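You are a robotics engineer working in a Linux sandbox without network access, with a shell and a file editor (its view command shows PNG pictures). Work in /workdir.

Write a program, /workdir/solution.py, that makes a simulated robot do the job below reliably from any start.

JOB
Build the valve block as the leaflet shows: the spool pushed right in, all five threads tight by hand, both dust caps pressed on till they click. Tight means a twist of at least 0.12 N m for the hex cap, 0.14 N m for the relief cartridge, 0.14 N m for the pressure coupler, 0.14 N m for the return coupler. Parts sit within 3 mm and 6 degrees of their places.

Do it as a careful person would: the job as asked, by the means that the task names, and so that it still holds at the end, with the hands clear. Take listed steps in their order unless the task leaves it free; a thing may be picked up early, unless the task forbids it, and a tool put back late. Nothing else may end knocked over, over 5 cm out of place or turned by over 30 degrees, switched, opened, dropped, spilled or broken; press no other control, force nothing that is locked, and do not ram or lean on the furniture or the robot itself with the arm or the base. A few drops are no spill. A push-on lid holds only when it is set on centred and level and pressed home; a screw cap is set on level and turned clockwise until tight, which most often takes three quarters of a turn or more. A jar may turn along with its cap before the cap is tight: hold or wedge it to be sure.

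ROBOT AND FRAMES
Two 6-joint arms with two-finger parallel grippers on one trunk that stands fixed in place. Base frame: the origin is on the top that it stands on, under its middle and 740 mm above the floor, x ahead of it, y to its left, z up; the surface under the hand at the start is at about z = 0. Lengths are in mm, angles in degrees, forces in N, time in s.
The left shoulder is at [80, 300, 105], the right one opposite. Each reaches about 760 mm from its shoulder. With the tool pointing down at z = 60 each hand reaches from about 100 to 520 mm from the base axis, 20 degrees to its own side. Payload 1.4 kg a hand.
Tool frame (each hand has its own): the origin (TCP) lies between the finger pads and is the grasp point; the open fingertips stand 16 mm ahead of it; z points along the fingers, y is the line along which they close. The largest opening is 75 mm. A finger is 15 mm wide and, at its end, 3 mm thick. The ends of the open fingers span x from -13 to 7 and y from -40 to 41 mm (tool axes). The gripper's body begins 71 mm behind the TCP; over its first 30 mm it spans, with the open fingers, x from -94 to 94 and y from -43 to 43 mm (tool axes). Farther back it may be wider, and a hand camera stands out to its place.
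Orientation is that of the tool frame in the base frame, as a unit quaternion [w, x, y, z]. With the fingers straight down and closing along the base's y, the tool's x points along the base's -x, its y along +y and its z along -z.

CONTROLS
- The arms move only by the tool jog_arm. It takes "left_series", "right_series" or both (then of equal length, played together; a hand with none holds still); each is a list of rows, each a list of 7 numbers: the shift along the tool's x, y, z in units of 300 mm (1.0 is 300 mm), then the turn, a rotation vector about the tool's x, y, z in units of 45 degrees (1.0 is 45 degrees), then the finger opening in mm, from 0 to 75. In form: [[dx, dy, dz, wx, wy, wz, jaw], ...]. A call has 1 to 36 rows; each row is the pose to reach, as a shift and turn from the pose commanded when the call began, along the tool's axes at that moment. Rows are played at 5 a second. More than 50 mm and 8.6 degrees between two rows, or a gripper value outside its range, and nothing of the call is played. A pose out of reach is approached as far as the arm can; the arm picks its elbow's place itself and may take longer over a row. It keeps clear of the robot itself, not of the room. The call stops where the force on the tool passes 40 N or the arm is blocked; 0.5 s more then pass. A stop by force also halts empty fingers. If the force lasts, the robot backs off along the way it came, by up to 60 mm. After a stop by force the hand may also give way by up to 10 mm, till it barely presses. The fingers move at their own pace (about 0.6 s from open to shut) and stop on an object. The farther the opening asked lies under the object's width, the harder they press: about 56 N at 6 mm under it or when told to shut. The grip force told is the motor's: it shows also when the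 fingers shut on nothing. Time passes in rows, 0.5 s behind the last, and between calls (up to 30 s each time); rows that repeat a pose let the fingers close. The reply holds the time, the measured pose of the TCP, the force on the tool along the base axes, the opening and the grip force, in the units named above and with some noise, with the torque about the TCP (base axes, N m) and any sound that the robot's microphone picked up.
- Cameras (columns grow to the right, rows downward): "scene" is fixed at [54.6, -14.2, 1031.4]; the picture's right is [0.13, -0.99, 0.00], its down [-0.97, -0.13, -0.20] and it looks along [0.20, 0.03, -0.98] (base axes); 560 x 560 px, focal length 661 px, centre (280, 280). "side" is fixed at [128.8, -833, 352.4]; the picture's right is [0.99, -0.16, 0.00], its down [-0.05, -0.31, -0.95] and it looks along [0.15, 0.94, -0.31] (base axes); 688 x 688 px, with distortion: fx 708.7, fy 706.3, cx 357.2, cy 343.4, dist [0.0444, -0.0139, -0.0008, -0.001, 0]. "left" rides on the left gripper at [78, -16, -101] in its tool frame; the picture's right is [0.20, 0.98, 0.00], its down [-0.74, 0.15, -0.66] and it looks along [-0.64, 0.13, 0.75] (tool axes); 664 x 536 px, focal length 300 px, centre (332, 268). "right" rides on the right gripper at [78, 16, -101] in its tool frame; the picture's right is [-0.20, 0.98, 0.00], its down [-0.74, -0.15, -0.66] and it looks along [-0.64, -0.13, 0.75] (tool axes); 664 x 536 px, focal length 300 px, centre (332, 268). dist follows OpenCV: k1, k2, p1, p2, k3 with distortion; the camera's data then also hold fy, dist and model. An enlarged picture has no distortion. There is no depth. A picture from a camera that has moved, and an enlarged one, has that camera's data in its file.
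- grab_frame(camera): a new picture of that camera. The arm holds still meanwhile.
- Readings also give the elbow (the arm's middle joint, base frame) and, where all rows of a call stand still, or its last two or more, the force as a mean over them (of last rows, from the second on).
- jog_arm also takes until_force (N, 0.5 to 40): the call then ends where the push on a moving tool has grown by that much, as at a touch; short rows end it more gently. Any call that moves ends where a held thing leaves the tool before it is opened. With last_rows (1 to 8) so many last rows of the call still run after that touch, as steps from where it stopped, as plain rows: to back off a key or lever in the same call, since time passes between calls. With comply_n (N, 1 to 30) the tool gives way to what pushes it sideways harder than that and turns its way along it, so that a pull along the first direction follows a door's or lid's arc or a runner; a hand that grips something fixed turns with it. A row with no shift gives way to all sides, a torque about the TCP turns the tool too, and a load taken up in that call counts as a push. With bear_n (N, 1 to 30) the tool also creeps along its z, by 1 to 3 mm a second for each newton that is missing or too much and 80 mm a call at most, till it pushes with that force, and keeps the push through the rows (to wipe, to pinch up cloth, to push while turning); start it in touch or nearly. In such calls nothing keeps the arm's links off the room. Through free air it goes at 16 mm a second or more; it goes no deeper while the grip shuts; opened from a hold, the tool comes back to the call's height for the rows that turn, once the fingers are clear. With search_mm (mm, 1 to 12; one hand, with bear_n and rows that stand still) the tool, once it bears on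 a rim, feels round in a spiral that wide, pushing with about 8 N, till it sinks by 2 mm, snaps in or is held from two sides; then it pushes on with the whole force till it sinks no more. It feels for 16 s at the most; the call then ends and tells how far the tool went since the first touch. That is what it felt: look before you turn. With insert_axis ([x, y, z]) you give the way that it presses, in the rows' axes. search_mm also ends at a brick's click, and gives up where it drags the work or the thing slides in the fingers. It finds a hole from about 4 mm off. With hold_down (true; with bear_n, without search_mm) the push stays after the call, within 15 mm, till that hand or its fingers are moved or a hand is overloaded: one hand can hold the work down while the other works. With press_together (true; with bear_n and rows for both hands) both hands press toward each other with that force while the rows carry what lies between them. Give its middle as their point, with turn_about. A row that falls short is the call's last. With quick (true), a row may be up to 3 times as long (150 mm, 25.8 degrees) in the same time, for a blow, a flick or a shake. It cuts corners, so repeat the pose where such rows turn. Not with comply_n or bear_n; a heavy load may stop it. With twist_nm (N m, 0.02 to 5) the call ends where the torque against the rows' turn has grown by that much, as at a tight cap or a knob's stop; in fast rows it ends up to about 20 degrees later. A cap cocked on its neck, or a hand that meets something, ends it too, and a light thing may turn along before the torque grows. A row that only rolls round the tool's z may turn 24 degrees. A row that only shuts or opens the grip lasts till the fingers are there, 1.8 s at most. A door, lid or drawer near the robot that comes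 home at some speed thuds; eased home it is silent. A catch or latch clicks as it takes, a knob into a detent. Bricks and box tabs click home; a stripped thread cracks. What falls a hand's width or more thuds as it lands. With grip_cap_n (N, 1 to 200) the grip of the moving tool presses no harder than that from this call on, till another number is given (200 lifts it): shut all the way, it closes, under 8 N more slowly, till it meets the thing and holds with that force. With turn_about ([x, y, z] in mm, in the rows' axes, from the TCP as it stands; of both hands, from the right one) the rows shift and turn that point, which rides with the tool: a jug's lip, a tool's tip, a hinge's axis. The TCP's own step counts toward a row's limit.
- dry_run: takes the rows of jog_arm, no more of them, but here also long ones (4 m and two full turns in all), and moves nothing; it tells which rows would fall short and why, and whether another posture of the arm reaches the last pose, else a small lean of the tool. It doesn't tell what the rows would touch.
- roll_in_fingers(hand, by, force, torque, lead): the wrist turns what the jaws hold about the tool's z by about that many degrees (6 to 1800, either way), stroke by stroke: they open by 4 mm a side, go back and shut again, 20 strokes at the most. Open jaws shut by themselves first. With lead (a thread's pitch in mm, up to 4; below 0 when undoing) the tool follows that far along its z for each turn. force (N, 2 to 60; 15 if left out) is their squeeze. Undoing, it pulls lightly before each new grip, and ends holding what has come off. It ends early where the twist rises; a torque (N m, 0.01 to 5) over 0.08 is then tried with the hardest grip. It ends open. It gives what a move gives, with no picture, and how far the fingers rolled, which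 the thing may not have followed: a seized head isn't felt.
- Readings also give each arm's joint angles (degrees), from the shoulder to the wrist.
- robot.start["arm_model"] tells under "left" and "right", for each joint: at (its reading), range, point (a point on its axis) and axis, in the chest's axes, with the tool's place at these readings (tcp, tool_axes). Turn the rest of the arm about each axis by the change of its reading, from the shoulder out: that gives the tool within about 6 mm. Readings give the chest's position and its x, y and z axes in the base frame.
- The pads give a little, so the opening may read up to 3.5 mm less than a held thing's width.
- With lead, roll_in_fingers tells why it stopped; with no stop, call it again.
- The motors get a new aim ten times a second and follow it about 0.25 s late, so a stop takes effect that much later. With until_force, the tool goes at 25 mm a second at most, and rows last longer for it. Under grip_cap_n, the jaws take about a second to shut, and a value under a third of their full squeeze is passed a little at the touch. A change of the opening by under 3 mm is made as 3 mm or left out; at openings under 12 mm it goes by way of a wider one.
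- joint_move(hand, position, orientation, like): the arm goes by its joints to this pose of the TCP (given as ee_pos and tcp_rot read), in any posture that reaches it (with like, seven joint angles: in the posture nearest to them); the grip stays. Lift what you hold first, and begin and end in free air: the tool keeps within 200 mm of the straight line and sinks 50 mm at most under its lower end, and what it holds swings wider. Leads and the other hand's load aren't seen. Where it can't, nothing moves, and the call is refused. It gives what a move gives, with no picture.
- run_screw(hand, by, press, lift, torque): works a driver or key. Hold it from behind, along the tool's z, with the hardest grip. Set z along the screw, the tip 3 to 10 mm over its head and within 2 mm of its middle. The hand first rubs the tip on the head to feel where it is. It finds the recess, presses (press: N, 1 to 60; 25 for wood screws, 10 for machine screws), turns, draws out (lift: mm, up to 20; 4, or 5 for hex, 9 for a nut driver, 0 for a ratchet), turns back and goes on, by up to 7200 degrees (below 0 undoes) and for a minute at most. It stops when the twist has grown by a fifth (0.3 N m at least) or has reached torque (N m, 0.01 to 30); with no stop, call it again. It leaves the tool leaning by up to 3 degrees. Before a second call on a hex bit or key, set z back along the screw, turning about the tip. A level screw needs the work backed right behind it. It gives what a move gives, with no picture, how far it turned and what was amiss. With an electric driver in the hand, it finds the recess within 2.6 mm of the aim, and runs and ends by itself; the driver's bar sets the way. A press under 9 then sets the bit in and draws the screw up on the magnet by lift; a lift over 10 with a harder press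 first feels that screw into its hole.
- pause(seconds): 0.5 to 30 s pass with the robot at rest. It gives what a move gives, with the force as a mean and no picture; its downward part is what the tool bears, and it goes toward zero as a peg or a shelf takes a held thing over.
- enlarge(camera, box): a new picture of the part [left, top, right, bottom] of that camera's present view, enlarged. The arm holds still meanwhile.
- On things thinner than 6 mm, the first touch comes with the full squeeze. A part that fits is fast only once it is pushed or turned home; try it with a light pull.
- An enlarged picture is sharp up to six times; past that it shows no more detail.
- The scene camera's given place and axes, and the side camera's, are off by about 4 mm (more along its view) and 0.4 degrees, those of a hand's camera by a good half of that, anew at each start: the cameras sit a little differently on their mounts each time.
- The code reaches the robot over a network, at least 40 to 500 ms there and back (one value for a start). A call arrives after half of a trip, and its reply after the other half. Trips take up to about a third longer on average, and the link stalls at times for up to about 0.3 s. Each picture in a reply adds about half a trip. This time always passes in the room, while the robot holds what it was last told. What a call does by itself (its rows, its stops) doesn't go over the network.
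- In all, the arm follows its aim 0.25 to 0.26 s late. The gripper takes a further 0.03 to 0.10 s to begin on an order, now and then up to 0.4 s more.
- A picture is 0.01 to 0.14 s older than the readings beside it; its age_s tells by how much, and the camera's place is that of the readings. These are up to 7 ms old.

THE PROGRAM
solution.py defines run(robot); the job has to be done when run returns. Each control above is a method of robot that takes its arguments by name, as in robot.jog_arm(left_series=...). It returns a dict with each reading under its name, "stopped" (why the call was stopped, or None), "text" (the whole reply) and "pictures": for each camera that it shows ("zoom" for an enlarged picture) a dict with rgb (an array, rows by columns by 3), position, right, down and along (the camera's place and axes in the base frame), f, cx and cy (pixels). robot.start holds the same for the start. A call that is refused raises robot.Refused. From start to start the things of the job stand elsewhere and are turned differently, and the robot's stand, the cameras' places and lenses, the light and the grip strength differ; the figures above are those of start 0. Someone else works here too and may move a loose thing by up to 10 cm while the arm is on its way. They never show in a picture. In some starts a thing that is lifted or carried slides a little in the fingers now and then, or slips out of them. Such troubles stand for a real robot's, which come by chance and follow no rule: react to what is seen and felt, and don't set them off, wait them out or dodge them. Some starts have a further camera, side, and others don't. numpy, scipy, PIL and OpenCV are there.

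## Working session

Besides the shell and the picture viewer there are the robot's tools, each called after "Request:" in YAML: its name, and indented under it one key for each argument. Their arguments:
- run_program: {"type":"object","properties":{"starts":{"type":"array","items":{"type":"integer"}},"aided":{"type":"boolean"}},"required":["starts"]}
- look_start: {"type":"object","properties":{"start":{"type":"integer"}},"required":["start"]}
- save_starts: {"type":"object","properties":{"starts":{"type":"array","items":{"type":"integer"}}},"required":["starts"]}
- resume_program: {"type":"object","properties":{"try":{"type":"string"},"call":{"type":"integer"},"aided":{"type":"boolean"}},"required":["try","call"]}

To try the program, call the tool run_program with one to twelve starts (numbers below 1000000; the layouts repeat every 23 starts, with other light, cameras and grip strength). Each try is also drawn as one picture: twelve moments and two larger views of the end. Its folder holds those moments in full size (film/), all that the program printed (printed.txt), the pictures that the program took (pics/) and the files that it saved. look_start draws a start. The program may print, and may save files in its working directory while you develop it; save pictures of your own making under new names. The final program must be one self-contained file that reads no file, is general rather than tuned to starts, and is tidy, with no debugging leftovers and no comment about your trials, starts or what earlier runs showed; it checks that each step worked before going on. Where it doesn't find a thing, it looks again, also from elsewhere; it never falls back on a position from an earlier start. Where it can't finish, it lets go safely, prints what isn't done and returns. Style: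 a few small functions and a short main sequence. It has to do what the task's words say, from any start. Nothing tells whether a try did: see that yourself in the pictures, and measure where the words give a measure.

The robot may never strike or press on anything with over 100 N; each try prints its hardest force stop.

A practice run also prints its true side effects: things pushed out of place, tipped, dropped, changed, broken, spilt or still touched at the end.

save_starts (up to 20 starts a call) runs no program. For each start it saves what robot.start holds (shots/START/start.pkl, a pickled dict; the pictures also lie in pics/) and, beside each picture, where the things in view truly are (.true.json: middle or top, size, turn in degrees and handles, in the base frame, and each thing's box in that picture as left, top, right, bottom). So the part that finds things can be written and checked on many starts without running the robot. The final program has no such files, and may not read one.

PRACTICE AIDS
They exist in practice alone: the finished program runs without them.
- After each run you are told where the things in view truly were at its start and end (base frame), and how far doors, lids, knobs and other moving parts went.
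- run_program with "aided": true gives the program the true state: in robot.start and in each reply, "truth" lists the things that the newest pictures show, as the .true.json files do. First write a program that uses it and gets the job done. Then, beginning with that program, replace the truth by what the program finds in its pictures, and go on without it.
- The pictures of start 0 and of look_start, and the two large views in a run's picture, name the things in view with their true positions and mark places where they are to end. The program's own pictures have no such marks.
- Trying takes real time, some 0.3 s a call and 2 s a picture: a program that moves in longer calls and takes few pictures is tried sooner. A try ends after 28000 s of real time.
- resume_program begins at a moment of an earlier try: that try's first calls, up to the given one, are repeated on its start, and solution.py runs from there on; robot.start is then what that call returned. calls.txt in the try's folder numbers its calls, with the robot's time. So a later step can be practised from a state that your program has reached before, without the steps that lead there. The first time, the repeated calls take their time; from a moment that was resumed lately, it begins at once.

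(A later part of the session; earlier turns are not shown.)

```bash
cd /workdir; tmp/S 029_start223 3 420 156 157 158 159 160 163; ls runs/029_start223/film | head -20; cat src/h_bench.py
```

```text
00_0s.png
01_44s.png
02_119s.png
03_203s.png
04_406s.png
05_621s.png
06_860s.png
07_1063s.png
08_1465s.png
09_1805s.png
10_2351s.png
11_2548s.png
# ---------------------------------------------------------------- the bench: what is where, and ways round it

DOWN = spin(Y, 180)
MAST = [solid(np.eye(4), (90, 90, 140), 45), solid(pose((0, 0, 60), Y * -18) @ pose(Z * 250), (60, 60, 500), 30)]
FOOT = [(72, 200, 16), (72, 72, 140)]  # an arm's plate and its base


class Bench:
    """What is known of the bench, and the arms' ways over it. One arm is out at a time."""

    def __init__(self, robot):
        self.robot = robot
        self.arms = [Arm(robot, "left"), Arm(robot, "right")]
        self.stand = MAST + [solid(arm.foot, size) for arm in self.arms for size in FOOT]
        self.guarded = [MAST[1], solid(np.eye(4), (82, 78, 126))] + [solid(arm.foot, (64, 216, 118)) for arm in self.arms]
        self.block, self.station, self.parts = None, self.stand, []

    def furnish(self, leaflet, width):
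        """Notes what stands about the block."""
        boxes = [solid(self.block @ pose((*middle, size[2] / 2)), size) for middle, size, _ in FIXTURES + STORES]
        self.station = self.stand + boxes + [solid(leaflet @ LEAN @ pose((0, 50, 150)), (width, 130, 340))]

    def level(self, point):
        """The height at which a part rests there."""
        local = np.abs(carry(inv(self.block), point[None])[0, :2] - [middle for middle, _, _ in FIXTURES])
        return max([0] + [level for off, (_, size, level) in zip(local, FIXTURES) if (2 * off < size[:2]).all()])

    def loose(self):
        """The shapes of which a part is still to be fitted."""
        return list(collections.Counter(KIT) - collections.Counter(part.shape for part in self.parts if part.fitted))

    def obstacles(self, without=()):
        without = [*without, *(arm.part for arm in self.arms)]
        return self.station + [part.solid() for part in self.parts if part not in without]

    def other(self, arm):
        return self.arms[arm is self.arms[0]]

    def clearance(self, arm, q, opening, solids, load=np.zeros((0, 3))):
        """Least gap of the fingers (and their load), and of the rest of the arm, in each of the postures (n, 6).

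        The robot also holds a hand off its own body, by boxes and by its bare readings."""
        other, frames, radii = self.other(arm), arm.frames(q), arm.balls[2]
        parked, balls = other.frames(other.parked), arm.ball_middles(frames)
        fingers = np.concatenate([carry(frames[:, 6], points) for points in (finger_outline(opening), load)], 1)
        solids = solids + trunk_solids(parked)
        body = [(np.minimum(distance(balls, solids), balls[..., 2]) - radii).min(1),
                (norm(balls[:, :, None] - other.ball_middles(parked)) - radii[:, None] - radii).min((1, 2)) - 25,
                arm.hand_gap(frames, opening) + 4,
                arm.hand_gap(arm.foot @ chain(q), opening, self.guarded + trunk_solids(other.foot @ chain(other.parked))) + 10]
        return np.minimum(distance(fingers, solids), fingers[..., 2]).min(1), np.min(body, 0)

    def gaps(self, arm, q):
        """How far the arm keeps from everything in the postures (..., 6); negative where it can't take them."""
        gaps, able = np.full(q.shape[:-1], -99.0), arm.leeway(q) > 0
        if able.any():
            gaps[able] = np.min(self.clearance(arm, q[able], arm.width, self.obstacles(), arm.load()), 0)
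        return gaps

    def routes(self, arm, goal):
        """Corners of ways through free air to a posture: the direct one, then detours."""
        ends, share = np.array([np.clip(arm.joints, *(arm.limits + [[0.1], [-0.1]])), goal]), np.linspace(0, 1, 31)[1:-1, None]
        margins = np.minimum(self.gaps(arm, ends) - 1 + 60 * share, 18).T
        if (self.gaps(arm, ends[0] + share * (goal - ends[0])) > np.minimum(margins[0], margins[1, ::-1])).all():
            yield ends
        for spread in (12, 25, 50, 50):
            vias = ends[0] + RANDOM.uniform(0, 1, (400, 1)) * (goal - ends[0]) + RANDOM.normal(0, spread, (400, 6))
            vias = vias[self.gaps(arm, vias) > 25]
            lengths = norm((vias[:, None] - ends) * [3, 3, 3, 1.5, 1.5, 1]).sum(1)
            for via in vias[np.argsort(lengths)[:80]]:
                if (self.gaps(arm, ends[:, None] + share * (via - ends[:, None])) > margins).all():
                    yield np.array([ends[0], via, goal])
                    break

    def travel(self, arm, goal, onward=()):
        """Takes the arm through free air to a posture, if the robot would let it go on to further ones from there."""
        if goal is not arm.parked:
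            self.park(self.other(arm))
        if arm.leeway(goal) < 0:
            raise Setback(f"the {arm.name} arm doesn't reach there")
        for corners in self.routes(arm, goal):
            path, arm.fix = [], np.eye(4)
            for a, b in itertools.pairwise(corners):
                tools = arm.read_pose(np.linspace(a, b, 21))
                steps = twist(inv(tools[:-1]) @ tools[1:])
                rows = int(20 * max(norm(steps[:, :3]).max() / 36, norm(steps[:, 3:]).max() / 7)) + 1
                path += list(np.linspace(a, b, rows + 1)[1:])
            if arm.may_follow([*path, *onward]):
                arm.follow(path)
                return arm.resync()
        raise Setback(f"the {arm.name} arm finds no free way")

    def park(self, arm):
        """Folds an arm up out of the other's way; failing that, from higher up."""
        if arm.is_out():
            try:
                self.travel(arm, arm.parked)
            except Setback:
                arm.rise()
                self.travel(arm, arm.parked)

    def in_sight(self, eyes, points):
        """Which lines of sight pass the station and the arms' feet."""
        rays = points[..., None, :] + np.geomspace(12, 300, 16)[:, None] * unit(eyes - points)[..., None, :]
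        return distance(rays, self.station + [solid(arm.foot, (100, 100, 320), 50) for arm in self.arms]).min(-1) > 2

    def viewpoints(self, arm, point, near, far, count=2000):
        """Free postures whose camera sees a point from that far, past the fingers; and the camera's places."""
        azimuth, tilt, roll = RANDOM.uniform((0, 0, 0), (360, 60, 360), (count, 3)).T
        tools = spin(Z, azimuth) @ spin(Y, tilt) @ spin(Z, roll) @ DOWN
        sights = (tools @ arm.seat())[:, :3, :3] @ unit(np.array([0, -0.42, 1]))
        eyes = point - sights * RANDOM.uniform(near, far, (count, 1))
        tools[:, :3, 3] = eyes - tools[:, :3, :3] @ arm.seat()[:3, 3]
        q = arm.solve(tools)
        keep = (arm.leeway(q) > 4) & (sights[:, 2] < -0.45)
        keep[keep] = self.gaps(arm, q[keep]) > (20 if arm.sightings else 45)
        return q[keep], eyes[keep]

    def view(self, point, near, far, way=-Z):
        """Takes a hand to where it sees a point, as nearly along a way as it can. Returns its arm."""
        options = []
        for arm in self.arms:
            q, eyes = self.viewpoints(arm, point, near, far)
            cost = 0.3 * np.abs(q - arm.q).max(1) + 0.1 * norm(point - arm.foot[:3, 3]) - 0.15 * norm(point - eyes)
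            cost -= 300 * (unit(point - eyes) @ way + self.in_sight(eyes, point))
            options += zip(cost, itertools.repeat(arm), q)
        for _, arm, q in sorted(options, key=lambda option: option[0])[:4]:
            with contextlib.suppress(Setback):
                self.travel(arm, q)
                return arm
            log("!! view failed", arm.name, q) #dbg
        raise Setback("no hand can look there")

    def calibrate(self, arm, views=8):
        """Improves the arm's model by looking at the block from postures that differ as much as they can."""
        tried, top = [arm.q], self.block[:3, 3] + BLOCK * Z
        for _ in range(views + 5):
            q, _ = self.viewpoints(arm, top, 170, 330)
            if len(arm.sightings) >= views or not len(q):
                break
            novelty = norm((q[:, None] - np.array(tried)) * [1.5, 1.5, 1.5, 1.3, 1.3, 0.7]).min(1)
            tried.append(q[np.argmax(np.minimum(novelty, 90) - 0.3 * np.abs(q - arm.q).max(1))])
            with contextlib.suppress(Setback):
                self.travel(arm, tried[-1])
                picture, seen = arm.look(top, 190), self.block
                if len(arm.sightings) < 4:
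                    seen = fit_block(picture, spot_block(picture, seen, 140, range(-8, 9, 4))[1], (8, 4))[0]
                seen, info, met = fit_block(picture, seen, (2, 2))
                log("  calibrate", arm.name, round(met, 2), twist(inv(self.block @ pose(BLOCK * Z)) @ seen @ pose(BLOCK * Z))) #dbg
                if met > 0.6:
                    arm.learn(self.block, seen, info)

    def register(self, arm, point):
        """Corrects what is left of the arm's error near a point on the block, as it stands now."""
        picture = arm.look(point, 170)
        if arm.part:
            arm.part.place = arm.tool() @ arm.hold
        picture.screens += [part.screen() for part in self.parts if norm(part.middle() - point) < 120]
        seen, _, met = fit_block(picture, self.block, (2, 0.7))
        if met > 0.3:
            arm.fix = pose(point - carry(seen @ inv(self.block), point[None])[0]) @ arm.fix
        snap_block(picture, seen, met); log("  register", round(met, 2), point - carry(seen @ inv(self.block), point[None])[0]) #dbg


# ---------------------------------------------------------------- finding things

LIKELY, SURE = 0.45, 0.68  # trust in a recognised part
NEAR, FAR = 520, 1200  # how far a search goes


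def find_block(bench):
    """Looks for the block with the fixed cameras, then with the hands."""
    fixed = [(name, None) for name in ("scene", "side") if name in bench.robot.start["pictures"]]
    hands = [(arm.name, np.array([arm.side * yaw, -5, 85, 85, 0, 0])) for yaw in (45, 10, 70) for arm in bench.arms]
    for name, posture in fixed + hands:
        if posture is not None:
            bench.travel(bench.arms[name == "right"], posture)
        picture = Picture(bench.robot.grab_frame(camera=name)["pictures"][name])
        score, block = spot_block(picture, pose(300 * X), 500, range(0, 360, 6))
        if score > 0.35:
            picture = Picture(bench.robot.enlarge(camera=name, box=picture.box(block[:3, 3] + BLOCK * Z, 220))["pictures"]["zoom"])
            block = fit_block(picture, spot_block(picture, block, 120, range(-6, 7, 2))[1], (10, 3))[0]
            block, _, met = fit_block(picture, block, (5, 2))
            snap_block(picture, block, met); log("block", name, round(score, 2), round(met, 2), twist(block)) #dbg
            if met > 0.6:
                return align(block, pose(carry(block, BLOCK * Z[None])[0] * (X + Y)))
    raise Setback("the valve block is nowhere to be seen")


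def find_station(bench):
    """Finds the block, calibrates the arms on it, and finds the leaflet, which gets a wide berth till then."""
    for arm in bench.arms:
        bench.park(arm)
    bench.block = find_block(bench)
    bench.furnish(bench.block @ pose(140 * Y), 720)
    for arm in bench.arms:
        bench.calibrate(arm)
    pictures = []
    for x in (-1, 1):
        point, way = carry(bench.block, np.array([[60 * x, 110, 70], [x, 3, -2.5]]))
        pictures.append(bench.view(point, 200, 420, unit(way - bench.block[:3, 3])).look())
    leaflet, drift = spot_leaflet(pictures, bench.block), np.mean([arm.drift() for arm in bench.arms], 0)
    bench.furnish(leaflet, 460); snap_leaflet(pictures, bench); log("drift", drift, [arm.errors for arm in bench.arms]) #dbg
    for arm in bench.arms:
        arm.errors[12:15] -= drift
    bench.block = pose(-drift) @ bench.block
    bench.furnish(pose(-drift) @ leaflet, 460)


def inspect(bench, arm, middle, width):
    """Takes a close picture of a point, and notes the part there unless a better known one takes up that room."""
    picture = arm.look(middle, width)
    eye = picture.camera[:3, 3]
    for _ in range(2):
        middle = eye + (middle - eye) * (bench.level(middle) + 10 - eye[2]) / (middle - eye)[2]
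    part = recognise(picture, middle - 10 * Z, bench.loose())
    snap(picture, part.shape, part.place, "%s %.2f" % (part.shape.name, part.trust())) #dbg
    rivals = [other for other in bench.parts if other.overlaps(part)]
    is_port = min(norm(carry(inv(bench.block), part.middle()[None])[0, :2] - (x, y)) for x, y, _ in PORTS.values()) < 9
    beaten = any(other.score > part.score for other in rivals)
    if part.trust() > LIKELY and bench.in_sight(eye, part.middle()) and not is_port and not beaten:
        part.tries = max([other.tries for other in rivals if other.shape is part.shape], default=0)
        bench.parts = [other for other in bench.parts if other not in rivals] + [part]
        return part


def survey(bench, wanted, around, reach):
    """Searches the bench outward from a point, till loose parts of the wanted shapes are known."""
    grid = np.mgrid[-660:620:45, -420:300:45, :1].reshape(3, -1).T + RANDOM.uniform(0, 45) * (X + Y)
    spots = carry(bench.block, grid[norm((grid - carry(inv(bench.block), around[None])) * (1, 1.6, 0)) < reach])
    spots = spots[np.min([norm(spots - arm.foot[:3, 3]) for arm in bench.arms], 0) < 780]
    spots = spots + np.outer([bench.level(spot) for spot in spots], Z)
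    spots = spots[bench.in_sight(spots + 100 * Z, spots + 10 * Z)]
    while len(spots):
        far = norm((spots - around) @ bench.block[:3, :3] * (1, 1.6, 0))
        known = [part.shape for part in bench.parts if not part.fitted and part.trust() > SURE]
        if not collections.Counter(wanted) - collections.Counter(known):
            return
        first, done = spots[far.argmin()], far == far.min()
        for point in spots[norm(spots - first) < 130].mean(0), first:
            with contextlib.suppress(Setback):
                done |= scan(bench, point + 10 * Z, spots)
                break
        log("survey", first, done.sum(), len(spots), len(known)) #dbg
        spots = spots[~done]


def scan(bench, point, spots):
    """Looks for parts about a point. Tells which of the spots it has seen."""
    arm = bench.view(point, 150, 380)
    picture = arm.look(point, 320)
    snap(picture, None, None, "tile") #dbg
    eye, middles = picture.camera[:3, 3], spots + 10 * Z
    seen = bench.in_sight(eye, middles) & (unit(eye - middles)[:, 2] > 0.55)
    for near in middles + 32 * spin(Z, np.arange(0, 360, 45))[:, None, :3, 0]:
        seen &= picture.shows(picture.project(near)) & ~picture.hides(near)
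        near = 0.7 * near + 0.3 * middles
        seen &= bench.in_sight(eye, near) | (distance(near, bench.station) < 3)
    guesses = [guess for spot in spots[seen] for guess in guess_parts(picture, spot, bench.loose(), 26, 1.5)[:1]]
    tried = []
    for guess in sorted(guesses, key=lambda part: -part.score):
        settled = tried + [part for part in bench.parts if part.trust() > SURE and part.score > guess.score - 0.1]
        if guess.score > 0.12 + 0.0015 * guess.shape.length and not any(other.covers(guess) for other in settled):
            log("   guess", guess.shape.name, round(guess.score, 2), guess.middle()) #dbg
            tried.append(inspect(bench, arm, guess.middle(), max(90, guess.shape.length + 25)) or guess)
    return seen
```

View /workdir/runs/029_start223/film.png

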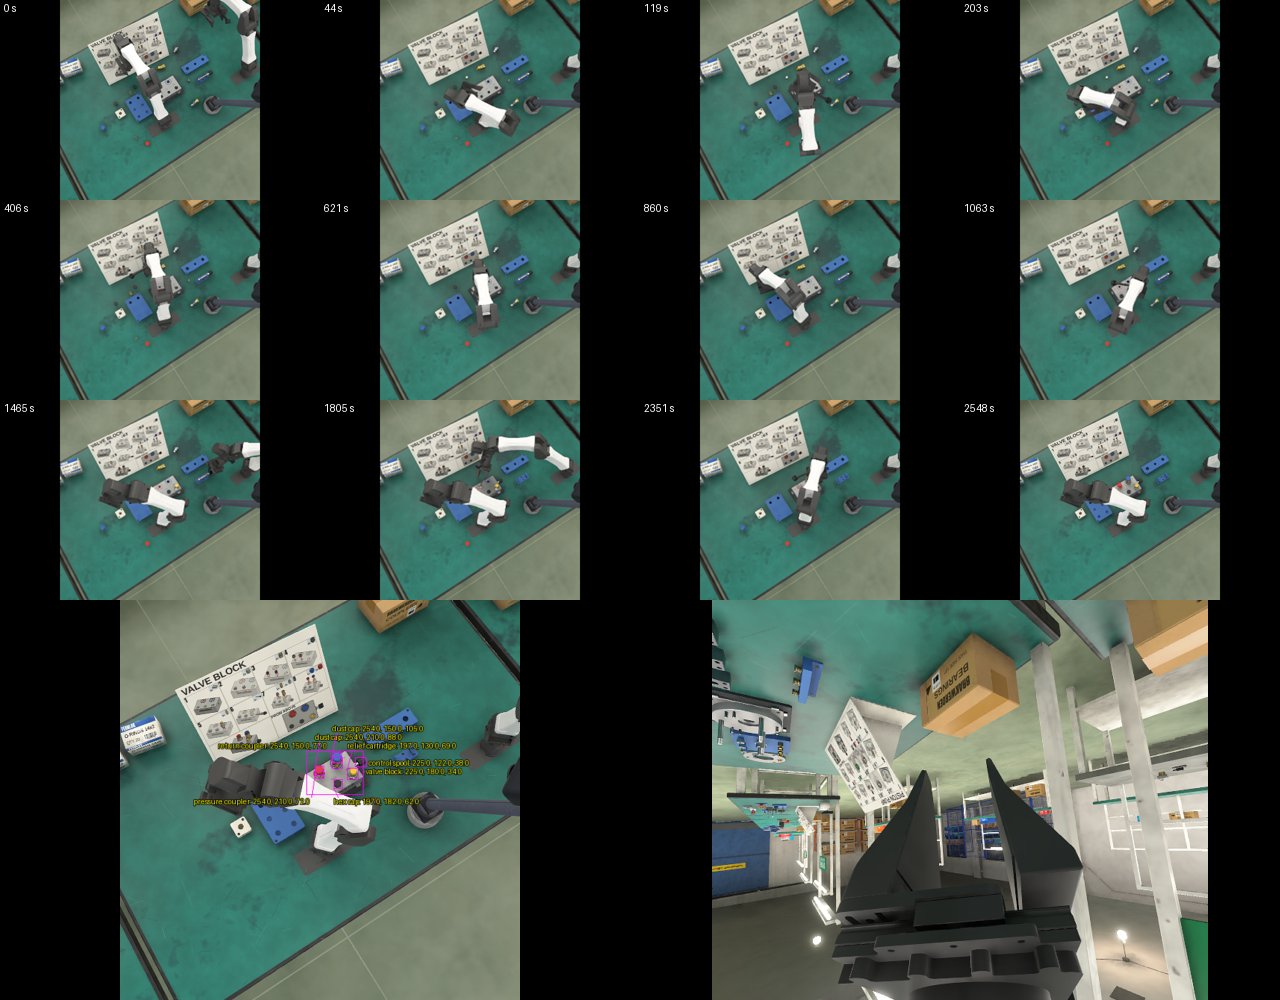

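View /workdir/tmp/o.png

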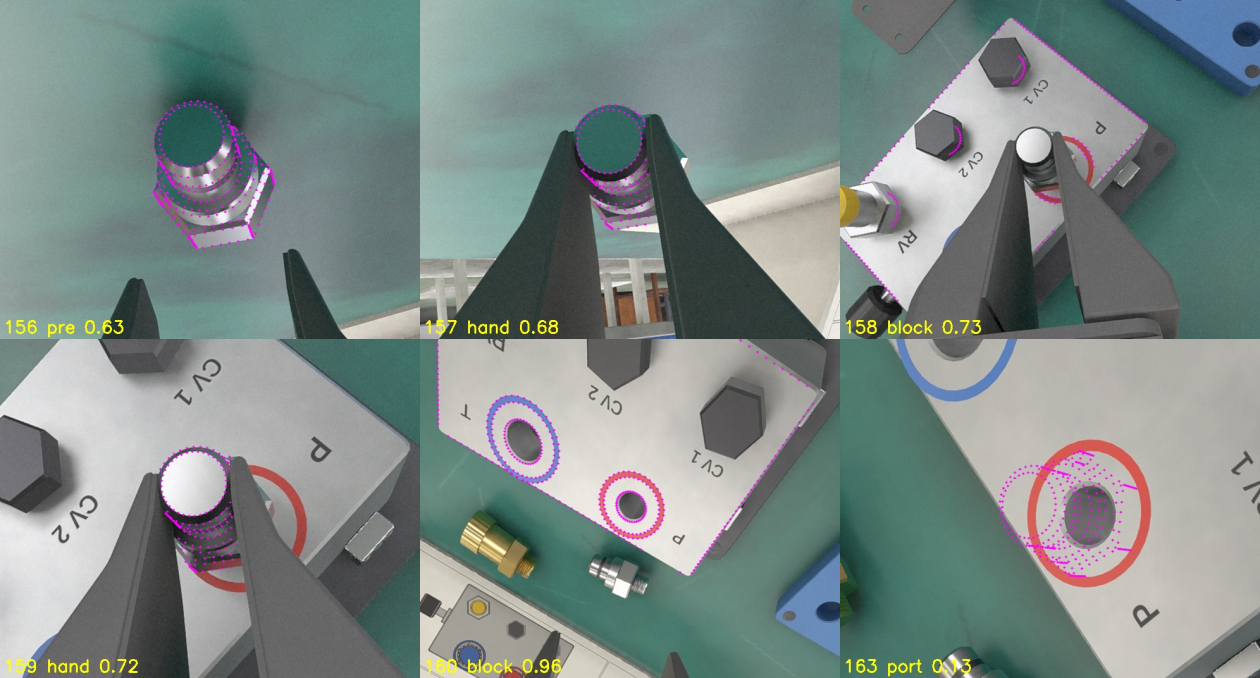

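```bash
cd /workdir; cat runs/029_start223/printed.txt | tail; grep -n "stop:" runs/029_start223/log.txt | cut -c1-260 | grep -v torque | head -20; head -5 runs/029_start223/calls.txt; cat src/c_kinematics.py src/z_dev.py
```

```text
pressure coupler at P: the right arm was stopped: it fell short
891:4093/399     stop: None ['heard: snap']
933:4187/404     stop: None ['heard: snap']
1 0.9 s joint_move
2 1.8 s joint_move
3 1.9 s dry_run
4 4.8 s jog_arm
5 5.7 s joint_move
# ---------------------------------------------------------------- the arm's build

JOINTS = [0, 1, 3, 4, 5, 6]  # places of the six joints among the seven readings
AXES = np.array([Z, Y, Y, Y, X, Z])
LINKS = np.array([[0, 0, 0], [20, 0, 104.8], [0, 0, 264.1], [-60.2, 0, 244.9], [0, 0, 74], [0, 0, 0]])
TOOL = pose((44, 0, 166.25))
MASSES = [(1, 1.5, (0, 0, 132)), (2, 1.0, (-50, 0, 122)), (3, 0.5, (-30, 0, 50)), (5, 1.3, (0, 0, 55))]
FRICTION = np.array([0.25, 0.55, 0.5, 0.33, 0.33, 0.33])  # degrees by which a joint trails its aim
BACKLASH = np.array([0.17, 0, 0, 0, 0.07, 0.05])
STIFFNESS = np.array([1.4, 1.4, 1.4, 0.17, 0.17, 0.17])  # N m a degree
BODY_CORNERS = np.array(list(itertools.product((-100, 9), (-65, 65), (-200, -56))))
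TIP = 16  # the fingertips' lead on the TCP
# Stations along a finger: z, its heel's x, its thickness.
FINGER = np.array([(-88, -98, 27), (-55, -98, 22), (-42, -74, 19), (-30, -56, 15), (-18, -38, 11), (-8, -26, 8),
                   (0, -19, 6.5), (6, -14, 5), (12, -9, 4), (TIP, -6, 2)])
# The boxes by which the robot keeps clear of itself: the shut fingers, the rest of the right hand, the first two links.
FINGER_CAGE = np.vstack([cage((-23, -9, -22), (11, 9, 13)), cage((-83, -21, -90), (8, 21, -31))])
HAND_CAGE = np.vstack([cage((-98, -47, -90), (6, 47, -59)), cage((-72, -29, -188), (-17, 29, -92)),
                       cage((56, 7, -131), (98, 33, -102)), cage((-8, -4, -132), (70, 21, -110))])
TRUNK = [(pose((7, 0, 107)), (94, 54, 68)), (pose((0, 0, 140)), (80, 50, 320))]


def chain(q):
    """Frames of the six links and the tool, on the arm's foot, for joint angles (..., 6)."""
    steps = pose(LINKS, AXES * q[..., None])
    frames = list(itertools.accumulate(np.moveaxis(steps, -3, 0), np.matmul))
    return np.stack(frames + [frames[-1] @ TOOL], -3)


def unchain(tool):
    """Joint angles that put the tool at these poses; NaN where it is out of reach."""
    wrist = (tool @ inv(TOOL))[..., :3, 3]
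    yaw = np.arctan2(wrist[..., 1], wrist[..., 0])
    r = spin(Z, -np.degrees(yaw)) @ tool
    pitch = np.arctan2(r[..., 0, 2], r[..., 2, 2]) % (2 * np.pi)
    out = norm(wrist[..., :2]) - LINKS[1, 0] - LINKS[4, 2] * np.sin(pitch)
    up = wrist[..., 2] - LINKS[1, 2] - LINKS[4, 2] * np.cos(pitch)
    upper, fore = norm(LINKS[2:4])
    cosine = (out ** 2 + up ** 2 - upper ** 2 - fore ** 2) / (2 * upper * fore)
    bend = np.arccos(np.where(np.abs(cosine) < 0.995, cosine, np.nan))
    shoulder = np.arctan2(out, up) - np.arctan2(fore * np.sin(bend), upper + fore * np.cos(bend))
    elbow = bend - np.arctan2(LINKS[3, 0], LINKS[3, 2])
    sway, roll = -np.arcsin(np.clip(r[..., 1, 2], -1, 1)), np.arctan2(r[..., 1, 0], r[..., 1, 1])
    return np.degrees(np.stack([yaw, shoulder, elbow, pitch - shoulder - elbow, sway, roll], -1))


def leverage(frames, point):
    """Axes of the joints, and how far a point on the tool moves for a radian of each."""
    axes = (frames[..., :6, :3, :3] @ AXES[..., None])[..., 0]
    return axes, np.cross(axes, point[..., None, :] - frames[..., :6, :3, 3])


def own_weight(q):
    """Torque of the arm's weight on each joint, N m."""
    frames, torque = chain(q), 0
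    for link, mass, middle in MASSES:
        moves = leverage(frames, carry(frames[..., link, :, :], np.array([middle]))[..., 0, :])[1]
        torque = torque - 0.00981 * mass * moves[..., 2] * (np.arange(6) <= link)
    return torque


def spread_apart(points, opening):
    """Points on the shut fingers as they stand at one opening, or at each of several."""
    return points + np.multiply.outer(opening, np.sign(points) * Y / 2)


def finger_outline(opening):
    """Points on the surface of both fingers, in the tool's frame."""
    points = [(x, side * y, z) for z, heel, thick in FINGER for side in (-1, 1)
              for x, y in ((6.5, 0.01), (6.5, thick), (heel / 2 + 3, thick), (heel, 0.01), (heel, thick * 0.6))]
    return spread_apart(np.array(points), opening)


def body_balls(side):
    """Balls (link, middle, radius) that cover the arm from the elbow to the fingers; link 6 is the tool."""
    balls = [(6, (x, y, -73), 17) for x in (-88, -60, -30, -2) for y in (-33, -11, 11, 33)]
    balls += [(6, (-44, 0, z), 33) for z in (-105, -135, -165)]
    balls += [(6, (88, side * 18, -112), 18), (6, (50, side * 12, -118), 9), (6, (15, side * 7, -121), 9)]
    balls += [(3, (-70, 0, 72), 42), (3, (-40, 0, 72), 38), (3, (0, 0, 35), 38)]
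    balls += [(2, (-60, 0, z), 38) for z in (245, 195, 145, 95, 45)] + [(2, (0, 0, 0), 42)]
    return [np.array(column) for column in zip(*balls)]


def trunk_solids(frames):
    return [solid(frame @ place, size) for frame, (place, size) in zip(frames, TRUNK)]




# ---- development only
import time, pickle, copy, resource
np.set_printoptions(precision=1,suppress=True,linewidth=220)
T0=time.time();N=[0];DEV={}
def log(*a):
    if time.time()-T0>7500 and 'over' not in DEV: DEV['over']=1;raise RuntimeError('time cap')
    with open('log.txt','a') as f: print('%.0f/%.0f'%(time.time()-T0,time.process_time()),*a,file=f)
def draw(p,shape=None,place=None,text='',points=None):
    im=(255*(p.rgb/255)**.75).astype(np.uint8)[:,:,::-1].copy()
    if shape is not None: points=carry(place,outline(p,shape,place)[0])
    if points is not None:
        for u in p.project(points).clip(-999,2000): cv2.circle(im,tuple((u*16).round().astype(int)),20,(255,0,255),-1,cv2.LINE_AA,4)
    cv2.putText(im,text,(5,im.shape[0]-10),0,.9,(0,255,255),2)
    return im
def snap(p,shape,place,text,points=None):
    N[0]+=1;cv2.imwrite('d%03d.jpg'%N[0],draw(p,shape,place,'%d %s'%(N[0],text),points));log('     #%d'%N[0],text)
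    q=copy.copy(p);q.rgb=cv2.imencode('.jpg',p.rgb.astype(np.uint8),[1,97])[1];pickle.dump((q.__dict__,shape.name if shape else None,place,text,DEV['b'].block),open('d%03d.pkl'%N[0],'wb'))
def snap_block(p,seen,met):
    pts=carry(seen,block_edges((inv(seen)@p.camera)[:3,3])[0]);snap(p,None,seen,'block %.2f'%met,pts[~p.hides(pts)])
def snap_leaflet(pictures,bench):
    f=inv(bench.station[-1][0])@pose((0,-50,-150));t=np.linspace(0,1,40)[:,None]
    pts=carry(f,np.vstack([(t*X-X/2)*LEAFLET,(t*X-X/2+Z)*LEAFLET,(t*Z-X/2)*LEAFLET,(t*Z+X/2)*LEAFLET]))
    for p in pictures: snap(p,None,f,'leaflet',pts)
def shape_of(t):
    n=t['name']
    if n=='dust cap': return RED_CAP if t['size'][2]<20 else BLUE_CAP
    return {'poppet':POPPET,'poppet spring':SPRING,'hex cap':HEX_CAP,'relief cartridge':CARTRIDGE,'pressure coupler':PRESSURE,'return coupler':RETURN,'control spool':SPOOL}.get(n)
def dev_start(bench):
    DEV['b']=bench;tr=[t for t in bench.robot.start.get('truth',[]) if t['name']=='valve block']
    if tr: DEV['block']=pose(np.array(tr[0]['centre'])*(X+Y),Z*tr[0]['yaw']);log('true block',twist(DEV['block']))
def truth_at(bench,arm,shape):
    if 'block' not in DEV: return ''
    r=bench.robot.grab_frame(camera=arm.name)
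    return [(carry(inv(DEV['block']),np.array([t['centre']]))[0].round().astype(int).tolist(),t['tilt']) for t in r['truth'] if shape_of(t) is shape]
def dev_inventory(bench):
    tr=bench.robot.start.get('truth',[])
    for p in bench.parts:
        m=carry(inv(bench.block),p.middle()[None])[0];e=[m-carry(inv(DEV['block']),np.array([t['centre']]))[0] for t in tr if shape_of(t) is p.shape] if 'block' in DEV else []
        log('  part',p.shape.name,round(p.score,2),round(p.trust(),2),m,round(offset(np.eye(4),p.place)[2]),min(e,key=norm) if e else '')
    log('memory',resource.getrusage(resource.RUSAGE_SELF).ru_maxrss//1024)
```

```bash
cd /workdir; ls runs/029_start223 | grep -v '^d[0-9]'; grep -n "pause" runs/029_start223/calls.txt | tr '\n' ';' | cut -c1-1500; echo; awk '$1>=935 && $1<=1010' runs/029_start223/calls.txt | tr '\n' ';'
```

```text
calls.txt
film
film.png
log.txt
pics
printed.txt
solution.py
482:482 804.7 s pause;484:484 810.2 s pause;486:486 815.7 s pause;606:606 1079.9 s pause;608:608 1085.5 s pause;610:610 1091.0 s pause;744:744 1397.7 s pause;747:747 1407.2 s pause;887:887 1644.1 s pause;894:894 1651.0 s pause;896:896 1653.5 s pause;898:898 1656.1 s pause;900:900 1658.6 s pause;902:902 1661.1 s pause;904:904 1663.6 s pause;906:906 1666.2 s pause;908:908 1668.9 s pause;910:910 1671.5 s pause;912:912 1675.1 s pause;915:915 1678.2 s pause;920:920 1683.6 s pause;923:923 1697.4 s pause;1072:1072 2039.9 s pause;1215:1215 2370.3 s pause;

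935 1709.7 s joint_move;936 1709.8 s enlarge;937 1710.2 s enlarge;938 1712.9 s dry_run;939 1714.8 s jog_arm;940 1715.7 s joint_move;941 1715.8 s enlarge;942 1718.0 s dry_run;943 1719.3 s jog_arm;944 1720.1 s joint_move;945 1720.2 s enlarge;946 1723.2 s enlarge;947 1724.7 s enlarge;948 1726.4 s enlarge;949 1728.1 s enlarge;950 1729.2 s enlarge;951 1730.8 s enlarge;952 1732.7 s dry_run;953 1734.5 s jog_arm;954 1735.3 s joint_move;955 1735.7 s enlarge;956 1739.1 s jog_arm;957 1739.3 s dry_run;958 1742.6 s jog_arm;959 1743.4 s joint_move;960 1747.1 s dry_run;961 1753.7 s jog_arm;962 1754.6 s joint_move;963 1754.8 s enlarge;964 1757.5 s jog_arm;965 1758.3 s jog_arm;966 1759.3 s jog_arm;967 1760.2 s jog_arm;968 1761.0 s jog_arm;969 1761.9 s jog_arm;970 1762.8 s jog_arm;971 1763.9 s jog_arm;972 1764.8 s jog_arm;973 1766.2 s jog_arm;974 1768.5 s jog_arm;975 1768.7 s enlarge;976 1770.0 s dry_run;977 1775.5 s jog_arm;978 1776.3 s joint_move;979 1777.4 s jog_arm;980 1777.5 s enlarge;981 1777.9 s enlarge;982 1779.5 s jog_arm;983 1780.4 s jog_arm;984 1781.2 s jog_arm;985 1782.1 s jog_arm;986 1783.0 s jog_arm;987 1783.9 s jog_arm;988 1784.8 s jog_arm;989 1787.0 s jog_arm;990 1790.8 s jog_arm;991 1794.7 s jog_arm;992 1798.6 s jog_arm;993 1799.5 s jog_arm;994 1799.6 s enlarge;995 1800.0 s enlarge;996 1801.5 s jog_arm;997 1802.9 s jog_arm;998 1805.2 s jog_arm;999 1806.0 s dry_run;1000 1812.1 s jog_arm;1001 1812.9 s joint_move;1002 1813.1 s dry_run;1003 1815.8 s jog_arm;1004 1816.7 s joint_move;1005 1816.9 s enlarge;1006 1817.2 s enlarge;1007 1820.6 s jog_arm;1008 1825.8 s dry_run;1009 1829.1 s jog_arm;1010 1830.0 s joint_move;
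```

```bash
cd /workdir; awk '$1>=876 && $1<=926' runs/029_start223/calls.txt | tr '\n' ';'; echo; python3 - <<'E'
import glob,re,collections
for d in sorted(glob.glob('runs/02[5-9]_start*')):
    L=[l.split() for l in open(d+'/calls.txt')]
    t=[float(l[1]) for l in L]
    long=[(L[i][0],round(t[i]-t[i-1],1)) for i in range(1,len(L)) if L[i][3]=='joint_move' and t[i]-t[i-1]>1.35]
    n=sum(l[3]=='joint_move' for l in L)
    print(d,n,long)
E
```

```text
876 1625.0 s dry_run;877 1627.5 s jog_arm;878 1628.4 s joint_move;879 1628.5 s enlarge;880 1631.1 s jog_arm;881 1631.9 s jog_arm;882 1633.6 s jog_arm;883 1635.9 s jog_arm;884 1636.0 s enlarge;885 1637.4 s dry_run;886 1642.5 s jog_arm;887 1644.1 s pause;888 1645.0 s joint_move;889 1646.2 s jog_arm;890 1646.3 s enlarge;891 1646.7 s enlarge;892 1648.2 s jog_arm;893 1649.3 s jog_arm;894 1651.0 s pause;895 1651.9 s jog_arm;896 1653.5 s pause;897 1654.4 s jog_arm;898 1656.1 s pause;899 1657.0 s jog_arm;900 1658.6 s pause;901 1659.5 s jog_arm;902 1661.1 s pause;903 1661.9 s jog_arm;904 1663.6 s pause;905 1664.5 s jog_arm;906 1666.2 s pause;907 1667.2 s jog_arm;908 1668.9 s pause;909 1669.9 s jog_arm;910 1671.5 s pause;911 1673.4 s jog_arm;912 1675.1 s pause;913 1676.0 s joint_move;914 1677.3 s jog_arm;915 1678.2 s pause;916 1679.1 s joint_move;917 1679.9 s jog_arm;918 1681.0 s jog_arm;919 1682.3 s jog_arm;920 1683.6 s pause;921 1689.1 s dry_run;922 1695.8 s jog_arm;923 1697.4 s pause;924 1698.3 s joint_move;925 1698.5 s dry_run;926 1701.0 s jog_arm;
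runs/025_start127 19 []
runs/025_start128 12 []
runs/025_start131 25 []
runs/025_start135 21 []
runs/025_start136 22 []
runs/026_start127 33 [('58', 1.4)]
runs/026_start128 31 []
runs/026_start131 39 []
runs/026_start135 33 []
runs/026_start136 39 []
runs/026_start151 29 []Traceback (most recent call last):
  File "<stdin>", line 3, in <module>
FileNotFoundError: [Errno 2] No such file or directory: 'runs/027_start15/calls.txt'
```

```bash
cd /workdir; cat tmp/x15.py; cat src/a_things.py; sed -n 1,144p src/e_shapes.py
```

```text
from x18 import *
for s in map(int,sys.argv[1:]):
    t0=time.time();b=setup(s);out=[]
    for st in STEPS:
        ps=[p for p in b.parts if p.shape is st.shape and not p.fitted]
        if not ps: out.append('?');continue
        p=ps[0];mouth=b.block@st.local;goal,hover=mouth@pose(-st.entry*Z),pose((st.entry+8)*mouth[:3,2]);o=''
        if st.shape is SPOOL: p.place=max(dev.truth_poses(p.truth),key=lambda P:P[:3,2]@b.block[:3,0])
        try:
            for k in range(4):
                p.tries=1;m,d=plan_move(b,p,goal,pose(15*Z)@hover);o+='%d%s'%(m.cost,'' if d else '>')
                if d: break
                p.place=m.put@inv(m.take)@p.place
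            p.place=mouth@pose(-st.seat*Z);p.fitted=True
            if st.kind==SCREW: o+='/%d'%plan_strokes(b,p,p.place)[2]
        except Setback as e: o+='FAIL';p.place=mouth@pose(-st.seat*Z);p.fitted=True
        out.append(o)
    print(s,' '.join(out),round(time.time()-t0),flush=True)
# ---------------------------------------------------------------- the block and its station

# The block's frame: on the bench under its middle, x toward the spool's bore, y toward the ports P and T.
BLOCK = np.array([150.0, 96.0, 60.0])
PORTS = {"CV1": (-52, -28, 8.8), "CV2": (-2, -28, 8.8), "RV": (50, -28, 10.8), "P": (-30, 29, 7.8), "T": (30, 29, 9.8)}
BORE = pose((75, 0, 38), Y * 90)  # the mouth of the spool's bore, z outward
RINGS = {"P": 15.75, "T": 17.75}  # radius of the red and of the blue ring
# The block, its nest, the racks and the spool's cradle: middle, size, and the level at which a part rests there.
FIXTURES = [((0, 0), BLOCK, 60), ((0, 0), (184, 130, 8), 8), ((0, 0), (166, 112, 19), 8), ((-195, 0), (106, 150, 18), 9),
            ((-305, 25), (48, 48, 16), 16), ((247, 50), (176, 56, 18), 18), ((234, -50), (83, 36, 22), 11)]
STORES = [((0, 450), (1400, 220, 115), 0), ((-900, 100), (340, 900, 115), 0), ((900, 100), (340, 900, 115), 0)]  # cartons
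LEAFLET, LEAN = np.array([420, 0, 292]), spin(X, -25)


# ---------------------------------------------------------------- the parts' shapes

STEEL, BLACK, BRASS, YELLOW, RED, BLUE = range(6)
ROUND, HEX = 0, 1


class Shape:
    """A turned part, standing on its frame's origin as it does in the block."""

    def __init__(self, name, rests, waist, usual, *sections):
        """rests: the tilts at which it can lie. waist: how low the fingertips come on it. usual: how well it matches.

        Sections, from the foot up: length, radius (to the flats), finish, form, bevels below and above."""
        self.name, self.rests, self.waist, self.usual, rows, z = name, rests, waist, usual, [], 0
        for length, radius, finish, form, below, above in sections:
            ends = (z + 1e-3, radius - below), (z + below + 2e-3, radius), (z + length - above - 1e-3, radius)
            rows += [(*end, finish, form) for end in ends + ((z + length, radius - above),)]
            z += length
        self.z, self.r, self.finish, self.form = np.array(rows).T
        self.length, self.widest = z, (self.r * (1 + 0.155 * self.form)).max()
        self.girth, self.flats = 2 * self.radius(waist + 5, 30), np.interp(waist + 5, self.z, self.form) > 0.5
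        self.weight = 1.9e-4 * np.diff(self.z) @ self.r[1:] ** 2 if self.finish.max() < RED else 0
        self.hull = self.surface(self.z[:, None], np.arange(0, 360, 30)).reshape(-1, 3)
        self.hull = self.hull[ConvexHull(self.hull).vertices]

    def middle(self, place):
        return place[..., :3, 3] + place[..., :3, 2] * self.length / 2

    def radius(self, z, angle, flats=None):
        """Flats face the frame's y axis."""
        corner = 1 / np.cos(np.radians(angle % 60 - 30)) - 1
        return (np.interp(z, self.z, self.r, -1, -1) if flats is None else flats) * (1 + np.interp(z, self.z, self.form) * corner)

    def surface(self, z, angle, flats=None):
        r = self.radius(z, angle, flats)
        return np.stack([r * np.cos(np.radians(angle)), r * np.sin(np.radians(angle)), z + 0 * r], -1)

    def span(self, tools, slack=0.0):
        """How wide it is between fingers at these poses in its frame, were they larger all round by slack."""
        skin = self.surface(np.linspace(0.3, self.length - 0.3, 25)[:, None], np.arange(0, 360, 15)).reshape(-1, 3)
        x, y, z = np.moveaxis(carry(inv(tools), skin), -1, 0)
        covered = (z < TIP + slack) & (x < 6.5 + slack) & (x > np.interp(z, *FINGER.T[:2]) - slack)
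        return 2 * np.abs(y * covered).max(-1)

    def in_sight(self, points, eye):
        """Which of its points the part doesn't hide itself."""
        rays = points[:, None] + np.geomspace(0.7, 50, 22)[:, None] * unit(eye - points)[:, None]
        angles = np.degrees(np.arctan2(rays[..., 1], rays[..., 0]))
        return (norm(rays[..., :2]) > self.radius(rays[..., 2], angles) - 0.05).all(1)

    def edges(self, eye):
        """Points and tangents of the rims and outlines that show from there."""
        rims = self.z[np.r_[True, np.hypot(np.diff(self.z), np.diff(self.r)) > 0.3]][:, None]
        angles = np.arange(5, 360, 10)
        points = [self.surface(rims, angles)]
        tangents = [self.surface(rims, angles + 5) - self.surface(rims, angles - 5)]
        z = np.arange(0.6, self.length, 0.8)
        z = z[np.abs(z[:, None] - self.z).min(1) > 0.25]
        hexagon = np.interp(z, self.z, self.form) > 0.5
        touch = np.arccos(np.minimum(self.radius(z[~hexagon], 30) / (norm(eye[:2]) + 1e-6), 1))[:, None] * [-1, 1]
        for heights, angles in (z[~hexagon], np.degrees(np.arctan2(eye[1], eye[0]) + touch)), (z[hexagon], np.arange(6) * 60):
            points.append(self.surface(heights[:, None], angles))
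            tangents.append(8 * (self.surface(heights[:, None] + 0.1, angles) - points[-1]))
        points, tangents = (np.vstack([v.reshape(-1, 3) for v in lists]) for lists in (points, tangents))
        shown = self.in_sight(points, eye)
        return points[shown], tangents[shown]

    @functools.lru_cache(4000)
    def aspect(self, *sight):
        """How it looks from afar: edges and their tangents, its skin and the finishes there, and points just outside."""
        view = np.linalg.svd([sight])[2][::-1].T
        points, tangents = self.edges(250 * unit(np.array(sight)) + self.length / 2 * Z)
        apart = np.unique((points @ view[:, :2] / 1.2).round() @ (1000, 1), return_index=True)[1]
        z, r = np.r_[0, self.z, self.length], np.r_[0, self.r, 0]
        way = np.r_[0, np.hypot(np.diff(z), np.diff(r)).cumsum()]
        z, r = (np.interp(np.arange(0.5, way[-1]), way, v)[:, None] for v in (z.clip(self.z[0]), r))
        skin = self.surface(z, np.arange(0, 360, 6), r).reshape(-1, 3)
        skin = skin[np.argsort(-skin @ sight)]
        cells = (skin @ view[:, :2] / 1.6).round().astype(int) + 80
        skin = skin[np.unique(cells @ (1000, 1), return_index=True)[1]]
        mask = np.zeros((160, 160), np.uint8)
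        mask[tuple(cells.T)] = 1
        around = (np.argwhere(cv2.dilate(mask, None) > mask) - 80) * 1.6
        around = np.insert(around, 2, (skin @ view[:, 2]).mean(), 1) @ view.T
        return points[apart], tangents[apart], skin, self.finish[np.searchsorted(self.z, skin[:, 2] - 1e-4)].astype(int), around

    def resting(self, tilt, yaw):
        """Its pose on the plane z = 0, with its middle over the origin."""
        place = spin(Z, yaw) @ spin(X, tilt) @ pose(-self.length / 2 * Z)
        return pose(-carry(place, self.hull)[:, 2].min() * Z) @ place


POPPET = Shape("poppet", (0, 90, 180), 7, 0.44, (5.8, 7.55, STEEL, ROUND, 3.4, 0), (1, 7.55, BLACK, ROUND, 0, 0),
               (6, 7.55, STEEL, ROUND, 0, 0), (1, 7.55, BLACK, ROUND, 0, 0), (4.2, 7.55, STEEL, ROUND, 0, 0.6))
SPRING = Shape("spring", (0, 90, 30), 6, 0.4, (0.01, 5, BRASS, ROUND, 0, 0), *[(3, 6.8, BRASS, ROUND, 0, 0)] * 5,
               (0.01, 5, BRASS, ROUND, 0, 0))
HEX_CAP = Shape("hex cap", (0, 64, 90, 180), 11, 0.6, (9, 7.4, BLACK, ROUND, 1, 0), (10, 11, BLACK, HEX, 1, 1))
CARTRIDGE = Shape("relief cartridge", (90,), 43, 0.52, (4, 8.4, STEEL, ROUND, 1, 0), (2.2, 8.9, BLACK, ROUND, 0, 0),
                  (5.8, 8.4, STEEL, ROUND, 0, 0), (8, 9.3, STEEL, ROUND, 0, 0), (14, 13, STEEL, HEX, 1, 0.7),
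                  (14, 9, STEEL, ROUND, 0, 0), (10, 9.5, YELLOW, ROUND, 0, 1.5))
PRESSURE = Shape("pressure coupler", (90,), 31.5, 0.36, (10, 6.4, STEEL, ROUND, 1, 0), (12, 12, STEEL, HEX, 1, 1),
                 (7, 11, STEEL, ROUND, 0, 1), (6, 8, STEEL, ROUND, 0, 0), (2.5, 8, BLACK, ROUND, 0, 0),
                 (6.5, 8, STEEL, ROUND, 0, 1.5))
RETURN = Shape("return coupler", (90,), 40, 0.6, (10, 8.4, BRASS, ROUND, 1, 0), (12, 13.5, BRASS, HEX, 1.2, 0.6),
               (17, 12, BRASS, ROUND, 0, 0), (15, 14.4, BRASS, ROUND, 0.6, 0.6), (0.01, 9, BRASS, ROUND, 0, 0))
SPOOL = Shape("spool", (90,), 87, 0.5, (14, 7, STEEL, ROUND, 1, 0),
              *[(6, 4.7, STEEL, ROUND, 0, 0), (12, 7, STEEL, ROUND, 0, 0)] * 2,
              (6, 4.7, STEEL, ROUND, 0, 0), (14, 7, STEEL, ROUND, 0, 0), (4, 10, STEEL, ROUND, 0, 0.5),
              (10, 5, STEEL, ROUND, 0, 0), (22, 12, BLACK, ROUND, 2, 2))
RED_CAP = Shape("red dust cap", (0, 90, 180), 7, 0.55, (0.01, 8.5, RED, ROUND, 0, 0), (18, 11.9, RED, ROUND, 0, 1))
BLUE_CAP = Shape("blue dust cap", (0, 61, 90, 180), 12, 0.44, (10, 7.5, BLUE, ROUND, 1, 0), (12, 12.9, BLUE, ROUND, 0, 1))
KIT = 2 * [POPPET, SPRING, HEX_CAP] + [CARTRIDGE, SPOOL, PRESSURE, RETURN, RED_CAP, BLUE_CAP]
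SHAPES = KIT[3:] #dbg


class Part:
    """A part as it was last seen: how well it matched as a whole (score), and how well its edges were met."""

    def __init__(self, shape, place, score=1, met=1):
        self.shape, self.place, self.score, self.met = shape, place, score, met
        self.fitted, self.tries = False, 0

    def trust(self):
        """How surely it is there: about 1 if seen clearly, and less for each vain try to take it."""
        return self.met * np.sqrt(max(self.score, 0)) / self.shape.usual * 0.75 ** self.tries

    def middle(self):
        return self.shape.middle(self.place)

    def screen(self):
        return ConvexHull(carry(self.place, self.shape.hull)).equations

    def solid(self):
        radius, length = self.shape.widest, self.shape.length
        return solid(self.place @ pose(length / 2 * Z), (2 * radius, 2 * radius, length), radius)

    def covers(self, other):
        """Whether, seen from above, the other's middle lies on it."""
        return distance(other.middle() * (X + Y) + self.middle() * Z, [self.solid()]) < 4

    def overlaps(self, other):
        return self.covers(other) or other.covers(self)
```

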